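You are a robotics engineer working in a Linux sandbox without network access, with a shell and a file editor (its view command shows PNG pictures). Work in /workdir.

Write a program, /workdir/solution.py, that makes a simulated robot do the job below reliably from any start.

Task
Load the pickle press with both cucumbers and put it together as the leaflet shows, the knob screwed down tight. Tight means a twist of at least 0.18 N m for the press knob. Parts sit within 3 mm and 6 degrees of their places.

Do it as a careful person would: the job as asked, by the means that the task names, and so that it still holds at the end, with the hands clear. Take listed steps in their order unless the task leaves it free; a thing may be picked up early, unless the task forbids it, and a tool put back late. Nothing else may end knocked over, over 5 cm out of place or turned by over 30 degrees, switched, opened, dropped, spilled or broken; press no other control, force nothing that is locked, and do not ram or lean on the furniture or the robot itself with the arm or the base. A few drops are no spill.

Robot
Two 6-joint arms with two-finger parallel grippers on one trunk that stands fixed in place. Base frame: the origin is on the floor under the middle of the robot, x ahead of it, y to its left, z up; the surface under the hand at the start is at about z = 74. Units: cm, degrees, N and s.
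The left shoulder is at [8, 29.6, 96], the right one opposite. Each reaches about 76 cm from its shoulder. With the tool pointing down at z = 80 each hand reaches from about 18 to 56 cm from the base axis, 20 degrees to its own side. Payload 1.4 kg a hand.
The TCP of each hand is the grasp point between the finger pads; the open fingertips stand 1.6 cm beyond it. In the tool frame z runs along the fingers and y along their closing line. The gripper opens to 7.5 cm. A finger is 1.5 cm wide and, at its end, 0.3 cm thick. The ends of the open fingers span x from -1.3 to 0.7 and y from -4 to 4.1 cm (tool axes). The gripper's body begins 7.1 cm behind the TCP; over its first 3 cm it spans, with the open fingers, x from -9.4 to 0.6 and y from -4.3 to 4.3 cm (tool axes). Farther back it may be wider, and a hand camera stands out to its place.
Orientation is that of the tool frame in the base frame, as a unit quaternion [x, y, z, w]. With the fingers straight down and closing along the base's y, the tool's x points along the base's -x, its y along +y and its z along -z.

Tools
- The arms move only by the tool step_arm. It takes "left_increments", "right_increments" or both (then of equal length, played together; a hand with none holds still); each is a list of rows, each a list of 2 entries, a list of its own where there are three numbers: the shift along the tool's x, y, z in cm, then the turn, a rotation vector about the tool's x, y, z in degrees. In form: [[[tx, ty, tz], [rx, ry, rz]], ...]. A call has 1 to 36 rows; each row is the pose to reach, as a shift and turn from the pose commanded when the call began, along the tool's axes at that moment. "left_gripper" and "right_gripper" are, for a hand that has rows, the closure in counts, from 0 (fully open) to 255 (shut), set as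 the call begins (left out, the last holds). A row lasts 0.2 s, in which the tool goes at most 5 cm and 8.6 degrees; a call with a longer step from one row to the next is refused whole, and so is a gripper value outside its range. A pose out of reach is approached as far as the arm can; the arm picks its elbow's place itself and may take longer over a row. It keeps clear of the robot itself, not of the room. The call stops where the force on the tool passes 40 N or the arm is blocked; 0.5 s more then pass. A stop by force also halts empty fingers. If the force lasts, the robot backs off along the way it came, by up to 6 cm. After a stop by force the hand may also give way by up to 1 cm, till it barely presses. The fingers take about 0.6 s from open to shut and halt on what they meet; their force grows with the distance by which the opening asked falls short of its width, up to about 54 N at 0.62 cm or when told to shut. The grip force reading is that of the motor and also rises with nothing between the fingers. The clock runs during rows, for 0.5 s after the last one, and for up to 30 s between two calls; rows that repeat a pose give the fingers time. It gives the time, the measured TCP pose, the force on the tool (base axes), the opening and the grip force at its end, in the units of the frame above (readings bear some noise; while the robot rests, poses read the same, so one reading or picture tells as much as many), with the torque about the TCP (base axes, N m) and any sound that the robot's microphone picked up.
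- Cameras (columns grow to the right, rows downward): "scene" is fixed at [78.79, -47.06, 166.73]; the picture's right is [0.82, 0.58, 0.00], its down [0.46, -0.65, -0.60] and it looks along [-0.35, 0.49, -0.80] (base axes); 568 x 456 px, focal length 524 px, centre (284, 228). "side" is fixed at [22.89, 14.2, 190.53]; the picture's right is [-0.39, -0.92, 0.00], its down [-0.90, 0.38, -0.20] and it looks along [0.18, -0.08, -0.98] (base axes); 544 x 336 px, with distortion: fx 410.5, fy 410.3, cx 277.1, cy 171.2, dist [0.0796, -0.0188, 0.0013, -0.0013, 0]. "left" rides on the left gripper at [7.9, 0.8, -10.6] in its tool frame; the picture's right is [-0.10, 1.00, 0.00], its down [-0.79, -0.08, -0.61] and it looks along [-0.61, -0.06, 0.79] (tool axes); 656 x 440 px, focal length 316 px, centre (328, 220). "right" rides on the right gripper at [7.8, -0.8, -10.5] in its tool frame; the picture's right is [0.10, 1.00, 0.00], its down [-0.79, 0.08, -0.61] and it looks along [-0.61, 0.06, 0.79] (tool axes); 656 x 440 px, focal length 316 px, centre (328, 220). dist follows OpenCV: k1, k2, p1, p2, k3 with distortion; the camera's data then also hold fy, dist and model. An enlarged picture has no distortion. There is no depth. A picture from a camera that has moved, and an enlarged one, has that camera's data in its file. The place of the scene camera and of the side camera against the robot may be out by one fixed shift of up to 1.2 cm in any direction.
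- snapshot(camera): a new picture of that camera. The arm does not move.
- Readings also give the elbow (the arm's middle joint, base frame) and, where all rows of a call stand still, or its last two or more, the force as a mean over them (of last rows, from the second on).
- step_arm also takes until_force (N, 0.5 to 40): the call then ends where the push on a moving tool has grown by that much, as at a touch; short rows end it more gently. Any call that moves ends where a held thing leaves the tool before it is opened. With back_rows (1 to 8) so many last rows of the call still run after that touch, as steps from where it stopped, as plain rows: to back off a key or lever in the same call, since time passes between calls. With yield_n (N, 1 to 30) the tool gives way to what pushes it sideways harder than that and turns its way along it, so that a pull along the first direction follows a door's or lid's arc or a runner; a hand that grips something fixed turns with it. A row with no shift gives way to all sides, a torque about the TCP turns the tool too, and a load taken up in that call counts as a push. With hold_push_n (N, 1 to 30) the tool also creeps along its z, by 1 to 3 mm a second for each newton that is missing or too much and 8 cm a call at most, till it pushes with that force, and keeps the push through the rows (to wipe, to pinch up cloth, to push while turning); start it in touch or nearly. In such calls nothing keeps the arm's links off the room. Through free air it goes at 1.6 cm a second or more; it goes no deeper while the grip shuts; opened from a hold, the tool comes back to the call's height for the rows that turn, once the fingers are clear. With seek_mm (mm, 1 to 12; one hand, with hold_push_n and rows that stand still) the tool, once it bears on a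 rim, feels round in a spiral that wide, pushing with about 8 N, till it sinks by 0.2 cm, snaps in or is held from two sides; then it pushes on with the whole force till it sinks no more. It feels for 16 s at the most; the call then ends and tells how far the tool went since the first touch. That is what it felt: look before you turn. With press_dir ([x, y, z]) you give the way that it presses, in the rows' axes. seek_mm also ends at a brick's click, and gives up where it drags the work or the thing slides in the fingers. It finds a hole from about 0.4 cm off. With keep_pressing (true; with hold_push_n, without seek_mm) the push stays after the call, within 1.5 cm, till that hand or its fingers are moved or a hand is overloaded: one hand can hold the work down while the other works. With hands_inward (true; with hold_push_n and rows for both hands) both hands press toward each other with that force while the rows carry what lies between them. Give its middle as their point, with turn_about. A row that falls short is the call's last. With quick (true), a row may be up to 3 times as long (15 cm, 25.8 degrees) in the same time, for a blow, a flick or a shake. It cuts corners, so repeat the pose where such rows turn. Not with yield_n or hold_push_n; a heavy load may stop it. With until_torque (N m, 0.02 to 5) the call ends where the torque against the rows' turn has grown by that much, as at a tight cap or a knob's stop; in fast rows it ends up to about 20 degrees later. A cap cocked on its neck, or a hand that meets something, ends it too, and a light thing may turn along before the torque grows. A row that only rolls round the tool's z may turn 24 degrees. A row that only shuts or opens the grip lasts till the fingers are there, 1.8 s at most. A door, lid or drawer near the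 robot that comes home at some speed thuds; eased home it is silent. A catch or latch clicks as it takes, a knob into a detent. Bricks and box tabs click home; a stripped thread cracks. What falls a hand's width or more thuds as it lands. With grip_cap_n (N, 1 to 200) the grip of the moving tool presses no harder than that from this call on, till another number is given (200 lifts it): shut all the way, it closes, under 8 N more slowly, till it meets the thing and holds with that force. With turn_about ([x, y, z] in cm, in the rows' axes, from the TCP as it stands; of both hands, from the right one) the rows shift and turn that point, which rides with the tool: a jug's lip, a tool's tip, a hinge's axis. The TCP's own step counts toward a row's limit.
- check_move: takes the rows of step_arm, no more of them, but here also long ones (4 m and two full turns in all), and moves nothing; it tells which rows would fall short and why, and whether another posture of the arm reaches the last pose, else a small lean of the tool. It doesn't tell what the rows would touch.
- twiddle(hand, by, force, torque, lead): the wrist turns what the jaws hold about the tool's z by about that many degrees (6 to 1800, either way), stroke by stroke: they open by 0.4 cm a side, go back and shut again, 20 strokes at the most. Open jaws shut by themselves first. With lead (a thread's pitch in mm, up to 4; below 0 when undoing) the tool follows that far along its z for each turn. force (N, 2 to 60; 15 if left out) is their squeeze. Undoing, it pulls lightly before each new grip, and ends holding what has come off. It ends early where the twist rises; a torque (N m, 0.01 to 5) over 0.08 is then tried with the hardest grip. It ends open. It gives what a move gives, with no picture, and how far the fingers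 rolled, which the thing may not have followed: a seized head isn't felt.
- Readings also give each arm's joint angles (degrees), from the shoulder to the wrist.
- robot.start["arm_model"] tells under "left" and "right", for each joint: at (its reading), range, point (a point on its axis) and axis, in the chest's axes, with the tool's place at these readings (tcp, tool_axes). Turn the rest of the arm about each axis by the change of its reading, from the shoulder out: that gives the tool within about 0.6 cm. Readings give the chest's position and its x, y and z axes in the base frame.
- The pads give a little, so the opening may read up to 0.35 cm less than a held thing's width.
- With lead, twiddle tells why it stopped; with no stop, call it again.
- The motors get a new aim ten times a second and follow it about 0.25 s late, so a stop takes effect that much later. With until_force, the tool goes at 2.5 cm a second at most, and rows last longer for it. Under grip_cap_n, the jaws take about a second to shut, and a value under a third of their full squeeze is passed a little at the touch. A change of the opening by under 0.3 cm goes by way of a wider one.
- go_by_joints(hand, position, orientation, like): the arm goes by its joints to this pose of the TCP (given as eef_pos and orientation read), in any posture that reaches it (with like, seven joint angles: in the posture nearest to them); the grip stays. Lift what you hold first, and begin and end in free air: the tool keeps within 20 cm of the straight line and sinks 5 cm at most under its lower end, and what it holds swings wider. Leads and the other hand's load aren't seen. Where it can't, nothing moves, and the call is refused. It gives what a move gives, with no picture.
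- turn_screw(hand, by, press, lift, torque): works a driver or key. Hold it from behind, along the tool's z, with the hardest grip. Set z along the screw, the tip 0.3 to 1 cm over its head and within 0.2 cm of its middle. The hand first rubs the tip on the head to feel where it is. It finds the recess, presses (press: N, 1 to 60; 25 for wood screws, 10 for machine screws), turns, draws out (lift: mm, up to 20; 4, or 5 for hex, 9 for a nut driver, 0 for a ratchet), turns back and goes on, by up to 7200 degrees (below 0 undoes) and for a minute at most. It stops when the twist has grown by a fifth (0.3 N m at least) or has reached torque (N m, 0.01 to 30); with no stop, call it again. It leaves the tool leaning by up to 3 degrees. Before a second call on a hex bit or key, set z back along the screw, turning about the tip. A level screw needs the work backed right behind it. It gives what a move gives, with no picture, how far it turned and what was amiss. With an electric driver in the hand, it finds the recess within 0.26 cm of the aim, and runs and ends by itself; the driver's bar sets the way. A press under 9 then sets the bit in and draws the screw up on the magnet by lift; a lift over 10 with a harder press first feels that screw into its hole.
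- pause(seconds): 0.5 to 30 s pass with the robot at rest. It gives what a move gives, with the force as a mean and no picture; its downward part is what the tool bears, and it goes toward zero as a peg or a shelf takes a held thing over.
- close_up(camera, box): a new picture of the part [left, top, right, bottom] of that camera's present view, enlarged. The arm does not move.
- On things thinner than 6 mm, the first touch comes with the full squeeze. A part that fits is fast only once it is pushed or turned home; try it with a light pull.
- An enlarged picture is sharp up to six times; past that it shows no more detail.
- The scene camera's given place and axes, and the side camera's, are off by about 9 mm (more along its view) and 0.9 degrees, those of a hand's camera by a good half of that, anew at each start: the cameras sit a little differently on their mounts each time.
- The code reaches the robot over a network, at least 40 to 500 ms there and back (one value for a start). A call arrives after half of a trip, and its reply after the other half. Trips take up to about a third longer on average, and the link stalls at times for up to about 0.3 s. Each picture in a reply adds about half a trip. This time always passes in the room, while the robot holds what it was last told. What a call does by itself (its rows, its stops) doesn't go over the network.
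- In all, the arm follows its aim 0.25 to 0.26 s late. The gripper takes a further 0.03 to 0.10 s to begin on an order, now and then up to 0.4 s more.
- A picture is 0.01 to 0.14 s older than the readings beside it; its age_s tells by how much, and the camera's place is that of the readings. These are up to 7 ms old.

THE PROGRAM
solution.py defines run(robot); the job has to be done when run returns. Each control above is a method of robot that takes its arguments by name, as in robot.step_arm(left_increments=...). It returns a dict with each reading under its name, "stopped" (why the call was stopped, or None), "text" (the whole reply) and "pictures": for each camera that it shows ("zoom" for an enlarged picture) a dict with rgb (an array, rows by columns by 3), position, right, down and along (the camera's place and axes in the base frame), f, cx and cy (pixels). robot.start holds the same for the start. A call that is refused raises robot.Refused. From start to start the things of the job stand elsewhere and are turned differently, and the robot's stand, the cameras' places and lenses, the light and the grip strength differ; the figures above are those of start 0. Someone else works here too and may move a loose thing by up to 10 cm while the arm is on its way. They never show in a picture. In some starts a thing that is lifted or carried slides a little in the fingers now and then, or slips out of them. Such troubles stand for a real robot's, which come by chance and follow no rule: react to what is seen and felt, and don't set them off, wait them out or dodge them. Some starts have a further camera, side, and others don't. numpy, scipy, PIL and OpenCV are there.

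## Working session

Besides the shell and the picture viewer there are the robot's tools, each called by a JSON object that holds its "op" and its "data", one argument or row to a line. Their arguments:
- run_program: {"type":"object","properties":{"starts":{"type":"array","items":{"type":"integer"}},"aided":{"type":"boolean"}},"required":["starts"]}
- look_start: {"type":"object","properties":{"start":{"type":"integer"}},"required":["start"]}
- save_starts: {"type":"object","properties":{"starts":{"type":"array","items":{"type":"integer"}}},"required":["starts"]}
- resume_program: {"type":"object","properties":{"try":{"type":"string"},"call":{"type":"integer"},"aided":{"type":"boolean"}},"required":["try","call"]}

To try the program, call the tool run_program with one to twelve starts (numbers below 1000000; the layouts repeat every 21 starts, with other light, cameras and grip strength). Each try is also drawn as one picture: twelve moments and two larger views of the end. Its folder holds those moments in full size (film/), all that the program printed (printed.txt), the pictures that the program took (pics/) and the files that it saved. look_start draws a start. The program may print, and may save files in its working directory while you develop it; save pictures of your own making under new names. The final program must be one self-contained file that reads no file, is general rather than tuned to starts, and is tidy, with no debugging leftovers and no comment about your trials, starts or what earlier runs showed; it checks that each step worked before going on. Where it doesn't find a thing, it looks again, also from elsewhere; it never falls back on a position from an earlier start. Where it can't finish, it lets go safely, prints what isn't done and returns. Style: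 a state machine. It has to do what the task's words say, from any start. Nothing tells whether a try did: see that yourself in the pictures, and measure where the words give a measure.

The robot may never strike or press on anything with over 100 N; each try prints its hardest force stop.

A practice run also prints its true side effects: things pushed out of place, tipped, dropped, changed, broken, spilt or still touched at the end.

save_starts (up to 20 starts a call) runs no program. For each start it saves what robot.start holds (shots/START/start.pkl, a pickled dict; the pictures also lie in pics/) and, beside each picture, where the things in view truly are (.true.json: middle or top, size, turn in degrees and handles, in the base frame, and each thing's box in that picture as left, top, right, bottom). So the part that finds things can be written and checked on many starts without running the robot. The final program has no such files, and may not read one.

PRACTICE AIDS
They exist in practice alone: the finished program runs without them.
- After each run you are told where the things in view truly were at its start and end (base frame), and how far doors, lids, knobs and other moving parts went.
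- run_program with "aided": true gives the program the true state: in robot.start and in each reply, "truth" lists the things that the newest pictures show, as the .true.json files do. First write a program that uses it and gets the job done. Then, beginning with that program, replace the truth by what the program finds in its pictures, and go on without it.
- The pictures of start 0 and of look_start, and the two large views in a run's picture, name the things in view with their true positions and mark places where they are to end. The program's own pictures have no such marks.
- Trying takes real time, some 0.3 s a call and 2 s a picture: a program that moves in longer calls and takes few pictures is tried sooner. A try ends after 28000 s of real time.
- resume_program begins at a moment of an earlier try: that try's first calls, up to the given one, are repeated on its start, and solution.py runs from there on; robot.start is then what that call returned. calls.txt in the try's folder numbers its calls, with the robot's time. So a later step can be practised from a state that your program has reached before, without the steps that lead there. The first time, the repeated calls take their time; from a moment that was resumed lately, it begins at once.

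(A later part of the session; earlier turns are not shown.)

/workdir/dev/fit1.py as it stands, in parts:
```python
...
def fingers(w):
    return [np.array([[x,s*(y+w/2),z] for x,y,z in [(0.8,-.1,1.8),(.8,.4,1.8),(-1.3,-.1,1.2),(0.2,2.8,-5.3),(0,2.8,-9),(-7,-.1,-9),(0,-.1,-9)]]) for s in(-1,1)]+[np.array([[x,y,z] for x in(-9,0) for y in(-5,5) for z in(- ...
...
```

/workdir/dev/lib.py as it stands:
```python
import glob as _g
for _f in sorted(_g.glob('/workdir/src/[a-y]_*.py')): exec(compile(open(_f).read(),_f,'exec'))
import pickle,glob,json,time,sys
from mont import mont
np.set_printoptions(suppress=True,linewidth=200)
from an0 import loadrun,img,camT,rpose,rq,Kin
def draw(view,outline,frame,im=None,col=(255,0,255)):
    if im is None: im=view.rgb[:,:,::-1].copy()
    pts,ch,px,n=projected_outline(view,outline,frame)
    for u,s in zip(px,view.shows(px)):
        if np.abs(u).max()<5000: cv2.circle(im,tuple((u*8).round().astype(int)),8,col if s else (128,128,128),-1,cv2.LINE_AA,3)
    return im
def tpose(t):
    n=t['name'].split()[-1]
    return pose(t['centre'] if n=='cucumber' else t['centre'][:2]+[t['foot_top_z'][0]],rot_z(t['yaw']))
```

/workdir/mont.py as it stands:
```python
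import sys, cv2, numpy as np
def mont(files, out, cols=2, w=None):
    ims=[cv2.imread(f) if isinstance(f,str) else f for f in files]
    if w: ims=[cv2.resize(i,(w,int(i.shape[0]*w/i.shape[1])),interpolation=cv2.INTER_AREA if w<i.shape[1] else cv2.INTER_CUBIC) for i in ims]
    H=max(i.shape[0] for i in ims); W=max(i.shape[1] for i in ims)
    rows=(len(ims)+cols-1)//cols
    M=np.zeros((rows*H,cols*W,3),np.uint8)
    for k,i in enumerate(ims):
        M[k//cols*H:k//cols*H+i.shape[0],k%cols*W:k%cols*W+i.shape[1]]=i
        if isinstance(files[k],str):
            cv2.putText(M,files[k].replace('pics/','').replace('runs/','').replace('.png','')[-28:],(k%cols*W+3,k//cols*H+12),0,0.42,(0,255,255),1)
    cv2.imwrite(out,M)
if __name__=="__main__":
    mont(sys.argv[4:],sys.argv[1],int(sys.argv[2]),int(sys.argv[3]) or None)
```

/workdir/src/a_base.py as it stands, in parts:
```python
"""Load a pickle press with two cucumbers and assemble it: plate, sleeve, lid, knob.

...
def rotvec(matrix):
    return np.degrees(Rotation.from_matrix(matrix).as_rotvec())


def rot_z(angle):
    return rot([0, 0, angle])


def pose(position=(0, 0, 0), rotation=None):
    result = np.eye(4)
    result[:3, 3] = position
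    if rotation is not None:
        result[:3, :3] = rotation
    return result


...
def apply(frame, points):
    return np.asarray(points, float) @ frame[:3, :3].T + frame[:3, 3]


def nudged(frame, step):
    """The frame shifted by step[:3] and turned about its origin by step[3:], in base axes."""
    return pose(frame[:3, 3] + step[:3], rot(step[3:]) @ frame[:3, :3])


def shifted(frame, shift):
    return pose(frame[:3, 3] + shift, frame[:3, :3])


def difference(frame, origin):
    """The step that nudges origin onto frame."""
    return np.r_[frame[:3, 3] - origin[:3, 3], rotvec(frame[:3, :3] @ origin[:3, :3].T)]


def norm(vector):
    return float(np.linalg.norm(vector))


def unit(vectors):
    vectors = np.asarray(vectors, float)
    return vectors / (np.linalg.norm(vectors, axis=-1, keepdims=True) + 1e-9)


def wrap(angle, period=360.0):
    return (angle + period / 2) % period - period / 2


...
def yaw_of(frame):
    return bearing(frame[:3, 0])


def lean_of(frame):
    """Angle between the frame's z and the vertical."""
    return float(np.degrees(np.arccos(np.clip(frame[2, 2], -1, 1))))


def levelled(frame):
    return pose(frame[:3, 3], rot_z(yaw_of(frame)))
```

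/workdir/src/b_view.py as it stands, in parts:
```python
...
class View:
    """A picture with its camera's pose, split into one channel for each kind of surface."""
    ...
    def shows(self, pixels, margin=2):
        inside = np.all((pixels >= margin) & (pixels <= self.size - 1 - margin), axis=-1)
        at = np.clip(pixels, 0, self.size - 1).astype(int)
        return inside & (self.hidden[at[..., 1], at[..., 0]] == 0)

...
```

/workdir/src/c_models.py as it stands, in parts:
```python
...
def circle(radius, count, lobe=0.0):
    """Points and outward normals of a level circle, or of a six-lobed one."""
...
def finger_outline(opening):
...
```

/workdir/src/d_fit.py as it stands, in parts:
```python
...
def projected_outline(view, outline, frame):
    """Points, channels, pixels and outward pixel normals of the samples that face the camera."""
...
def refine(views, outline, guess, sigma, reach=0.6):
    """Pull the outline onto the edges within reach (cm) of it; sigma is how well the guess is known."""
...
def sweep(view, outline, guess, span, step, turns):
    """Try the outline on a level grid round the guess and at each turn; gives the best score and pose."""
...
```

```bash
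cd /workdir; head -13 runs/005_start0/printed.txt
```

```text
0 1 0.16 0.3 [ 0 -1  0  3  1  5  1  1  1 12  1 11  1  1  1 12]
0 -1 -0.2 -0.54 [0 0 1 0 1 3 0 1 3 5 1 0 5 0 4 1]
1 1 1.01 1.37 [ 1  0  1  1  2 34  1  0  1  1  2  0  1 16  1  1]
1 -1 -1.03 -1.29 [ 3  0  1  2  3  2  4  0  2  2  3  1 49  0  0  3]
2 1 0.89 0.35 [ 1  2 29 19 24  1 27  1  7 18 -1  8 -1 -1  0  0]
2 -1 -0.75 -0.41 [ 2  3  4  4  7  2  4  3 47  3 47  5  1  2 -1  2]
3 1 0.51 0.77 [ 0 -2 -2  2  0  0 16  0  0  0 47 -2  0 -2  0  0]
3 -1 -0.53 -0.99 [ 9  0  0  2  0  0 10 16  0  2 24  0  2  0  2  2]
4 1 0.5 0.78 [ 4  0  7  0 35  0 17  0 -3 17  0 11 -3 14  0  0]
4 -1 -0.52 -0.5 [ 3  0  0 14 17  0  0  0  0 28  0  3  0  0 38  7]
172  t 204.1 p [47.65 30.09 89.56] err [-0.01 -0.01 -0.03] [0.1 0.1 0. ] dq [ 0.   0.1 -0.1  0.1  0.   0.1] F [-0.4, 0.1, 0.6] [0.0, 0.01, 0.0] w 7.5 None
{'stopped': None, 'text': 'left hand would fall short: row 2 (row 2: joint 4 at its end (1 is at the shoulder); short by 23.5 cm and 0.0 degrees; no clear posture reaches the last pose from here)', 'left hand would fall short': 'row 2 (row 2: joint 4 at its end (1 is at the shoulder); short by 23.5 cm and 0.0 degrees; no clear posture reaches the last pose from here)', 'pictures': {}}
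{'stopped': None, 'text': 'every row is in reach', 'every row is in reach': '', 'pictures': {}}
```

```bash
cd /workdir; cat > src/e_arm.py <<'E'

# ---------------------------------------------------------------- the arms

JOINTS = [0, 1, 3, 4, 5, 6]
FULL_OPENING = 7.5
MAX_ROWS = 36
FINGERS_DOWN = np.diag([-1.0, 1.0, -1.0])

# What may set the true tool apart from the readings, as mean and spread: joint offsets, sag
# under the arm's weight, backlash, the seat of the arm's base and that of the tool.
ERROR_MEAN = np.r_[np.zeros(6), 0, 0.03, 0.06, 0.2, 0, 0, -0.12, 0, 0, -0.03, -0.08, -0.03, np.zeros(12)]
ERROR_SIGMA = np.r_[0.6, 0.9, 0.9, 2.4, 1.8, 1.8, 0.01, 0.06, 0.1, 0.15, 0.1, 0.01, np.full(6, 0.05),
                    0.6, 0.5, 0.6, 0.4, 0.9, 0.01, 0.08, 0.08, 0.08, 0.3, 0.3, 0.3]


class Trouble(Exception):
    """A step did not go as it should."""


class Dropped(Trouble):
    """The held thing has left the fingers."""


def angle_about(axis, start, end):
    start, end = (v - axis * (axis @ v) for v in (start, end))
    return np.degrees(np.arctan2(np.linalg.det([axis, start, end]), start @ end))


def tool_axes(heading, tilt):
    """Fingers that close level and point down, swung forward by tilt toward the heading."""
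    return rot_z(heading) @ rot([0, -tilt, 0]) @ FINGERS_DOWN


class Chain:
    """Kinematics of one arm: a base turn, three parallel pitches, a wrist swing and a roll."""

    def __init__(self, start, side):
        model = start["arm_model"][side]
        chest = pose(start["chest position"], np.array(start["chest axes"]).T)
        self.home = np.array(model["at"])[JOINTS]
        self.limits = np.array(model["range"])[JOINTS]
        self.points = apply(chest, np.array(model["point"])[JOINTS])
        self.axes = unit(np.array(model["axis"])[JOINTS] @ chest[:3, :3].T)
        self.tool = pose(apply(chest, model["tcp"]), rot(rotvec(chest[:3, :3] @ np.array(model["tool_axes"]).T)))
        self.base = self.points[0]
        self.wrist = self.points[5] + self.axes[5] * (self.axes[5] @ (self.points[4] - self.points[5]))

    def links(self, joints):
        """Tool pose, and the joints' axes and points."""
        frame, axes, points = np.eye(4), [], []
        for axis, point, angle in zip(self.axes, self.points, joints - self.home):
            axes.append(frame[:3, :3] @ axis)
            points.append(apply(frame, point))
            turn = rot(axis * angle)
            frame = frame @ pose(point - turn @ point, turn)
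        return frame @ self.tool, np.array(axes), np.array(points)

    def forward(self, joints):
        return self.links(joints)[0]

    def inverse(self, frame):
        """Joint angles for a tool pose; one that is too far off comes out with the elbow past its stop."""
        turn, pitch, _, _, swing, roll = self.axes
        _, shoulder, elbow, hand, _, _ = self.points
        motion = frame @ inv(self.tool)
        wrist = apply(motion, self.wrist)
        d1 = angle_about(turn, self.wrist - self.base, wrist - self.base)
        back = rot(-d1 * turn)
        rest, wrist = back @ motion[:3, :3], self.base + back @ (wrist - self.base)
        sideways = np.arcsin(np.clip(pitch @ rest @ roll, -1, 1)) - np.arcsin(pitch @ roll)
        d5 = np.degrees(sideways) * np.sign(np.linalg.det([pitch, swing, roll]))
        swung = rot(d5 * swing)
        total = angle_about(pitch, swung @ roll, rest @ roll)
        pitched = rot(total * pitch)
        d6 = angle_about(roll, swing, (pitched @ swung).T @ rest @ swing)
        upper, lower = elbow - shoulder, hand - elbow
        reach = wrist - pitched @ (self.wrist - hand) - shoulder
        cosine = (reach @ reach - upper @ upper - lower @ lower) / (2 * norm(upper) * norm(lower))
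        d3 = np.degrees(np.arccos(np.clip(cosine, -1, 1))) - angle_about(pitch, upper, lower)
        d2 = angle_about(pitch, upper + rot(d3 * pitch) @ lower, reach)
        joints = wrap(self.home + [d1, d2, d3, total - d2 - d3, d5, d6])
        joints[2] -= 100 * max(cosine - 1, 0)
        return joints

    def room(self, joints):
        """Degrees to the nearest joint stop, stretched elbow or shoulder folded back onto the trunk."""
        return min(np.min(joints - self.limits[:, 0]), np.min(self.limits[:, 1] - joints),
                   0.5 * (joints[2] - 20), joints[1] + 25)


class Arm:
    """One arm with its gripper and camera.  Poses going in and out are true ones, not readings."""

    def __init__(self, link, side):
        self.link, self.side = link, side
        self.sign = 1 if side == "left" else -1
        self.chain = Chain(link.start, side)
        self.errors = ERROR_MEAN.copy()
        self.joints = self.chain.home
        self.play = np.zeros(6)
        self.read(link.start)
        self.command = self.chain.forward(self.joints)
        self.friction = np.array([0.25, 1.2, 0.7, 0.6, 0.62, 0.62])
        self.droop = np.zeros(6)
        self.heading = np.zeros(6)
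        self.given_mount = inv(self.command) @ camera_frame(link.start["pictures"][side])
        self.mount = self.given_mount
        self.holding = False

    def read(self, reply):
        """Take in a reply; the finely read tool position sharpens the coarsely read joint angles."""
        joints = np.array(reply[self.side + "_joint angles"])[JOINTS]
        frame, axes, points = self.chain.links(joints)
        jacobian = np.radians(np.cross(axes, frame[:3, 3] - points)).T
        miss = reply[self.side + "_eef_pos"] - frame[:3, 3]
        joints += jacobian.T @ np.linalg.solve(jacobian @ jacobian.T + 0.05 * np.eye(3), miss)
        self.play = np.clip(self.play + (joints - self.joints) / 0.15, -1, 1)
        self.joints = joints
        self.opening = reply[self.side + "_gripper_width"]
        self.torque = np.array(reply[self.side + "_torque"])

    def model(self, joints, play, about=None):
        """True tool pose at these readings; with a point, also how its pose changes with each error."""
        frame, axes, points = self.chain.links(joints)
        masses = [(1.2, apply(frame, [-4, 0, -13]), 6), (1.6, 0.25 * points[2] + 0.75 * points[3], 3),
                  (1.4, 0.5 * (points[1] + points[2]), 2)]
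        load = sum(0.098 * mass * np.sum(np.cross(UP, at - points) * axes, axis=1) * (np.arange(6) < carried_by)
                   for mass, at, carried_by in masses)
        offset, sag, backlash, base, tool = self.errors.reshape(5, 6)
        seat = pose(self.chain.base)
        frame = (nudged(seat, base) @ inv(seat) @ self.chain.forward(joints + offset + sag * load + backlash * play)
                 @ nudged(np.eye(4), tool))
        if about is None:
            return frame

        def turns(directions, centres):
            return np.c_[np.radians(np.cross(directions, about - centres)), directions]

        by_joint, own = turns(axes, points), frame[:3, :3].T
        return frame, np.vstack([by_joint, by_joint * load[:, None], by_joint * play[:, None],
                                 np.eye(3, 6), turns(np.eye(3), self.chain.base),
                                 own @ np.eye(3, 6), turns(own, frame[:3, 3])]).T

    @property
    def frame(self):
        return self.model(self.joints, self.play)

    def joints_for(self, frame, play=None):
        aim = frame
        for _ in range(3):
            joints = self.chain.inverse(aim)
            truly = self.model(joints, self.play if play is None else play)
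            aim = frame @ inv(truly) @ self.chain.forward(joints)
        return self.chain.inverse(aim)

    def reach_to(self, point):
        return norm((point - self.chain.base)[:2])

    def follow(self, path, rest=2, free=True, push=None, **options):
        """Run through joint angles, a row each, leading every joint by its friction.

        In free air, what is still missing at the end corrects the friction and droop.  A push gives
        for each row a further lead of the joints, with which the tool bears on something.
        """
        aims, anchor, play, last = [], self.joints.copy(), self.play, self.joints
        for index, joints in enumerate(path):
            ahead = path[min(index + 1, len(path) - 1)] - anchor
            step = np.where(np.abs(joints - anchor) > 0.08, joints - anchor, ahead)
            moving = np.abs(step) > 0.08
            self.heading = np.where(moving, np.sign(step), self.heading)
            anchor = np.where(moving, joints, anchor)
            play, last = np.clip(play + (joints - last) / 0.15, -1, 1), joints
            aim = joints + self.heading * self.friction + self.droop + (0 if push is None else push[index])
            aims.append(np.clip(aim, self.chain.limits[:, 0] + 0.3, self.chain.limits[:, 1] - 0.3))
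        travelled = np.ptp(np.vstack([self.joints, *path]), axis=0)
        self.send([self.chain.forward(aim) for aim in aims + aims[-1:] * rest], **options)
        if free:
            self.play = play
            miss = np.clip(path[-1] - self.joints, -3, 3) * (travelled > 0.5)
            shared = np.clip(0.3 * miss * self.heading, -0.08, 0.08)
            self.friction = np.clip(self.friction + shared, 0.1, [0.6, 2.0, 1.4, 1.2, 1.1, 1.1])
            self.droop += miss - shared * self.heading

    def send(self, frames, **options):
        for first in range(0, len(frames), MAX_ROWS):
            batch = frames[first:first + MAX_ROWS]
            steps = [inv(self.command) @ frame for frame in batch]
            rows = [[step[:3, 3].tolist(), rotvec(step[:3, :3]).tolist()] for step in steps]
            reply = self.link.call("step_arm", **{self.side + "_increments": rows}, **options)
            self.command = batch[-1]
            if reply["stopped"] or "out of reach" in reply["text"]:
                note("STOP", reply["stopped"], [l for l in reply["text"].split("\n") if "out of reach" in l])
                self.regain_command()
                self.check_hold()
                raise Trouble(f"the {self.side} arm stopped short ({reply['stopped'] or 'out of reach'})")
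            self.check_hold()

    def check_hold(self):
        if self.holding and self.opening < 0.25:
            self.holding = False
            raise Dropped(f"it slipped out of the {self.side} hand")

    def regain_command(self):
        """After a stop the commanded pose is unknown: command the present one anew."""
        reply = self.link.call("pause", seconds=1.0)
        try:
            self.link.call("go_by_joints", hand=self.side, position=reply[self.side + "_eef_pos"],
                           orientation=reply[self.side + "_orientation"], like=reply[self.side + "_joint angles"])
        except Trouble:
            pass
        self.command = self.chain.forward(np.array(reply[self.side + "_joint angles"])[JOINTS])
        self.heading, self.droop = np.zeros(6), np.zeros(6)

    def swing_path(self, stations, pace=1.0):
        """Rows along straight runs in joint space, easing into the last station."""
        path, start = [], self.joints
        for goal in stations:
            probes = [self.chain.forward(start + share * (goal - start)) for share in np.linspace(0, 1, 7)]
            steps = np.array([difference(b, a) for a, b in zip(probes, probes[1:])])
            rows = 6 * max(np.linalg.norm(steps[:, :3], axis=1).max() / 3.2,
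                           np.linalg.norm(steps[:, 3:], axis=1).max() / 6.0, np.abs(goal - start).max() / 48)
            count = int(np.ceil(rows / pace)) + 3
            speed = np.minimum(np.minimum(np.arange(count) + 0.3, np.arange(count)[::-1] + 0.3) / 2, 1)
            path += [start + share * (goal - start) for share in np.cumsum(speed) / speed.sum()]
            start = goal
        return path

    def line_path(self, start, goal, speed):
        step = difference(goal, start)
        count = max(2, int(np.ceil(max(norm(step[:3]) / (0.2 * speed), norm(step[3:]) / 3.0))))
        path = [self.joints_for(nudged(start, step * (k + 1) / count)) for k in range(count)]
        if min(self.chain.room(joints) for joints in path) < -2:
            raise Trouble(f"the {self.side} arm cannot reach that far")
        return path

    def line_to(self, goal, speed=5.0, start=None, **options):
        self.follow(self.line_path(self.frame if start is None else start, goal, speed), **options)

    def settle(self, goal, onward, point=(0, 0, 0), tolerance=0.08, tries=4):
        """Come to rest at the goal with every joint already taken up for going on in the direction onward."""
        trend = self.joints_for(shifted(goal, unit(onward))) - self.joints_for(goal)
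        side = np.where(np.abs(trend) > 0.04, np.sign(trend), 1.0)
        joints = self.joints_for(goal, side)
        run_up = side * [0.6, 0.7, 0.6, 0.8, 0.8, 0.8]
        for _ in range(tries):
            self.follow([joints - share * run_up for share in (1, 1, 1, 0.6, 0.25, 0)])
            miss = apply(self.frame, point) - apply(goal, point)
            across = norm(np.cross(miss, unit(onward)))
            note("   settle", miss.round(2), (self.joints - joints).round(2))
            if across < tolerance and norm(miss) < 0.25:
                break

    def set_opening(self, opening, rows=3, **options):
        closure = int(np.clip(round(255 * (1 - opening / FULL_OPENING)), 0, 255))
        self.holding = False
        self.send([self.command] * rows, **{self.side + "_gripper": closure}, **options)

    def squeeze(self, force):
        self.set_opening(0.0, rows=7, grip_cap_n=force)

    def bodies(self):
        """Corners of the convex pieces of the hand: the fingers and their rail first, then wrist and camera."""
        finger = np.array([(0.8, -0.05, 1.5), (0.8, 0.3, 1.5), (-0.9, -0.05, 1.1), (0.8, 0.8, -1.4), (-3.0, 0, -1.6),
                           (0.8, 0, -1.4), (0.8, 2.4, -5.3), (0.6, 2.6, -6.5), (0.6, 0, -6.5), (-7.0, 0, -6.5),
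                           (-3.0, 2.6, -8.0)]) + [0, self.opening / 2, 0]
        pieces = [part * [1, sign, 1] for sign in (-1, 1) for part in (finger[:6], finger[3:])]
        pieces += [box_corners((-9.4, -5.0, -10.5), (0.6, 5.0, -6.4)), box_corners((-8, -3.5, -28), (-1, 3.5, -10)),
                   box_corners((-14, -3.5, -21), (-8, 3.5, -13)), box_corners((-1, -1.8, -15), (10, 1.8, -9))]
        frame = self.frame
        return [apply(frame, piece) for piece in pieces]


def box_corners(low, high):
    return np.array(np.meshgrid(*zip(low, high)), float).reshape(3, -1).T


def camera_frame(picture):
    return pose(picture["position"], rot(rotvec(np.array([picture[k] for k in ("right", "down", "along")]).T)))


class Link:
    """The robot's controls; keeps the arms' readings fresh."""

    def __init__(self, robot):
        self.robot, self.start = robot, robot.start
        self.arms = {side: Arm(self, side) for side in ("left", "right")}

    def call(self, control, **arguments):
        count_call()
        try:
            reply = getattr(self.robot, control)(**arguments)
        except self.robot.Refused as refusal:
            raise Trouble(f"{control} was refused: {refusal}") from None
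        keep_truth(reply)
        if "left_eef_pos" in reply:
            for arm in self.arms.values():
                arm.read(reply)
        return reply

E
cat > src/f_calib.py <<'E'

# ---------------------------------------------------------------- calibrating the arms

class Calibration:
    """Finds the arms' errors: seen from any posture, a resting part has to come out level and in one place."""

    def __init__(self, arms):
        self.arms = list(arms)
        self.marks = []
        self.sightings = []

    def new_mark(self, frame, height):
        """Enter a part that rests level at a known height; gives its number."""
        rest = levelled(frame)
        rest[2, 3] = height
        self.marks.append([rest, rest.copy()])
        return len(self.marks) - 1

    def add(self, mark, arm, in_tool, spread):
        far = max(1.0, norm(in_tool[:3, 3] - arm.mount[:3, 3]) / 22)
        sigma = np.hypot(np.array([0.06, 0.06, 0.06, 0.2, 0.2, 0.25]) * far, 2 * spread)
        self.sightings.append((mark, arm, arm.joints.copy(), arm.play.copy(), in_tool, sigma))
        for leniency in (30.0, 8.0, 3.0, 3.0):
            self.improve(leniency)

    def improve(self, leniency):
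        count = len(ERROR_MEAN)
        size = 2 * count + 6 * len(self.marks)
        rows = [np.eye(2 * count, size) / np.tile(ERROR_SIGMA, 2)[:, None]]
        misses = [(ERROR_MEAN - arm.errors) / ERROR_SIGMA for arm in self.arms]

        def enter(block, miss, sigma):
            weight = 1 / (sigma * np.sqrt(1 + np.mean((miss / sigma) ** 2) / leniency ** 2))
            rows.append(block * weight[:, None])
            misses.append(miss * weight)

        for mark, (rest, frame) in enumerate(self.marks):
            enter(np.eye(6, size, 2 * count + 6 * mark), difference(rest, frame),
                  np.array([30, 30, 0.04, 0.1, 0.1, 90]))
        for mark, arm, joints, play, in_tool, sigma in self.sightings:
            frame = self.marks[mark][1]
            tool, change = arm.model(joints, play, frame[:3, 3])
            block = -np.eye(6, size, 2 * count + 6 * mark)
            first = count * self.arms.index(arm)
            block[:, first:first + count] = change
            enter(block, difference(frame, tool @ in_tool), sigma)
        matrix = np.vstack(rows)
        step = np.linalg.solve(matrix.T @ matrix, matrix.T @ np.concatenate(misses))
        for arm, part in zip(self.arms, step[:2 * count].reshape(2, -1)):
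            arm.errors += part
        for entry, part in zip(self.marks, step[2 * count:].reshape(-1, 6)):
            entry[1] = nudged(entry[1], part)

E
cat > dev/debug.py <<'E'

# ---- development only
import pickle, time
np.set_printoptions(suppress=True, linewidth=200)
DEV = dict(calls=0, truth={}, clock=0, log=None, pics=0, reply=None)
def count_call(): DEV["calls"] += 1
def keep_truth(r):
    DEV["clock"] = r.get("clock", DEV["clock"])
    if "clock" in r: DEV["reply"] = r
    extra = [l for l in r["text"].split("\n") if "sound" in l.lower() or "heard" in l.lower()]
    if extra: note("SOUND", extra)
    cs = [t for t in r.get("truth") or [] if t["name"] == "cucumber"]
    if len(cs) == 2: DEV["truth"]["cucumbers"] = cs
    for t in r.get("truth") or []:
        n = t["name"] if "tray" in t["name"] else t["name"].split()[-1]
        if n != "cucumber": DEV["truth"][n] = t
def tpose(t):
    return pose(t["centre"] if t["name"] == "cucumber" else t["centre"][:2] + [t["foot_top_z"][0]], rot_z(t["yaw"]))
def tr(n):
    t = DEV["truth"].get("cucumbers" if n == "cucumber" else n)
    return None if t is None else [(x["centre"], x["yaw"], x["tilt"], x["foot_top_z"][0]) for x in (t if isinstance(t, list) else [t])]
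def fs(T): return f"{T[:3,3].round(2)} y{yaw_of(T):.1f} l{lean_of(T):.1f}"
def note(*a):
    if DEV["log"] is None: DEV["log"] = open("notes.txt", "w")
    print(DEV["calls"], f"{DEV['clock']:.0f}s", *a, file=DEV["log"], flush=True)
def note_fit(tag, view, outline, fit):
    im = view.rgb[:, :, ::-1].copy()
    if outline is not None:
        px = projected_outline(view, outline, fit.frame)[2]
        for u, s in zip(px, view.shows(px)):
            if np.abs(u).max() < 5000: cv2.circle(im, tuple((u * 8).round().astype(int)), 8, (255, 0, 255) if s else (255, 128, 0), -1, cv2.LINE_AA, 3)
        note("  fit", tag, fs(fit.frame), f"m{fit.match:.2f} v{fit.in_view:.2f}", fit.spread.round(2))
    DEV["pics"] += 1
    cv2.imwrite(f"v{DEV['calls']:04d}_{DEV['pics']:03d}_{tag.replace(' ', '_')}.jpg", im)
def note_view(view):
    with open("views.pkl", "ab") as f:
        pickle.dump(dict(call=DEV["calls"], frame=view.frame, f=view.f, centre=view.centre, gain=view.gain, hidden=cv2.imencode(".png", view.hidden)[1], jpg=cv2.imencode(".jpg", view.rgb, [1, 97])[1], truth=dict(DEV["truth"])), f)
E
cat >> dev/lib.py <<'E'
exec(open('/workdir/dev/debug.py').read())
def note(*a): print(*a)
def note_fit(*a): pass
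def note_view(*a): pass
E
cat > tmp/t.py <<'E'
from lib import *
class R: start=pickle.load(open('shots/0/start.pkl','rb'))
L=Link(R)
rng=np.random.default_rng(0)
for a in L.arms.values():
    print(np.abs([a.chain.inverse(a.chain.forward(q))-q for q in rng.uniform([-80,-20,25,-80,30,-115],[80,70,120,85,150,115],(200,6))]).max(0))
    a.errors+=rng.normal(size=30)*ERROR_SIGMA
    T=pose([45,5,80],tool_axes(20,20));t=time.time();q=a.joints_for(T);print(time.time()-t,q,difference(a.model(q,a.play),T).round(3))
    t=time.time();a.chain.inverse(T);print(time.time()-t)
    F,J=a.model(q,np.ones(6),T[:3,3]);d=rng.normal(size=30)*.05;a.errors+=d;print(difference(a.model(q,np.ones(6)),F).round(3),(J@d).round(3))
X=[]
for i in range(20):
    R.start=pickle.load(open(f'shots/{i}/start.pkl','rb'));L=Link(R)
    for h,a in L.arms.items():
        p=R.start['pictures'][h];g=View(p,camera_frame(p)).gain;v=View(p,a.given_mount,g);out=lambda e:finger_outline(7.5)
        G=max((sweep(v,out,pose([0,0,z]),1.2,.15,[0]) for z in(-.8,0,.8)),key=lambda s:s[0])[1]
        f=refine([v],out,G,[.6,.6,.6,.4,.4,.4],.4);X.append(np.r_[difference(f.frame,np.eye(4)),f.match])
X=np.array(X);print(X.mean(0).round(2),X.std(0).round(2),X.min(0).round(2),X.max(0).round(2))
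E
./py tmp/t.py
```

```text
[180.01440831  10.08855401   5.77027923 106.89522416  39.83200396 180.00926358]
0.006638526916503906 [ 33.89971348  45.64866974  80.79165652  41.71997239 105.95158376  53.92663112] [ 0.     0.001  0.001 -0.    -0.     0.   ]
0.00043010711669921875
[ 0.001 -0.269  0.683 -0.53  -0.458 -0.144] [ 0.007 -0.266  0.682 -0.526 -0.464 -0.133]
[180.013086    10.88394703   6.64091348  45.93016682 100.00449435 180.05647153]
0.003032207489013672 [41.92274986 55.27974452 63.78800488 45.42424619 96.86617448 21.97782888] [-0.001  0.001  0.    -0.    -0.    -0.   ]
0.00020360946655273438
[ 0.08   0.086 -0.085 -0.032 -0.044 -0.085] [ 0.082  0.085 -0.085 -0.035 -0.046 -0.081]
[-0.09  0.05  0.12  0.04  0.02 -0.01  0.87] [0.44 0.34 0.49 0.28 0.24 0.21 0.08] [-1.08 -0.63 -0.79 -0.68 -0.57 -0.39  0.49] [0.63 0.73 1.42 0.62 0.67 0.4  0.95]
```

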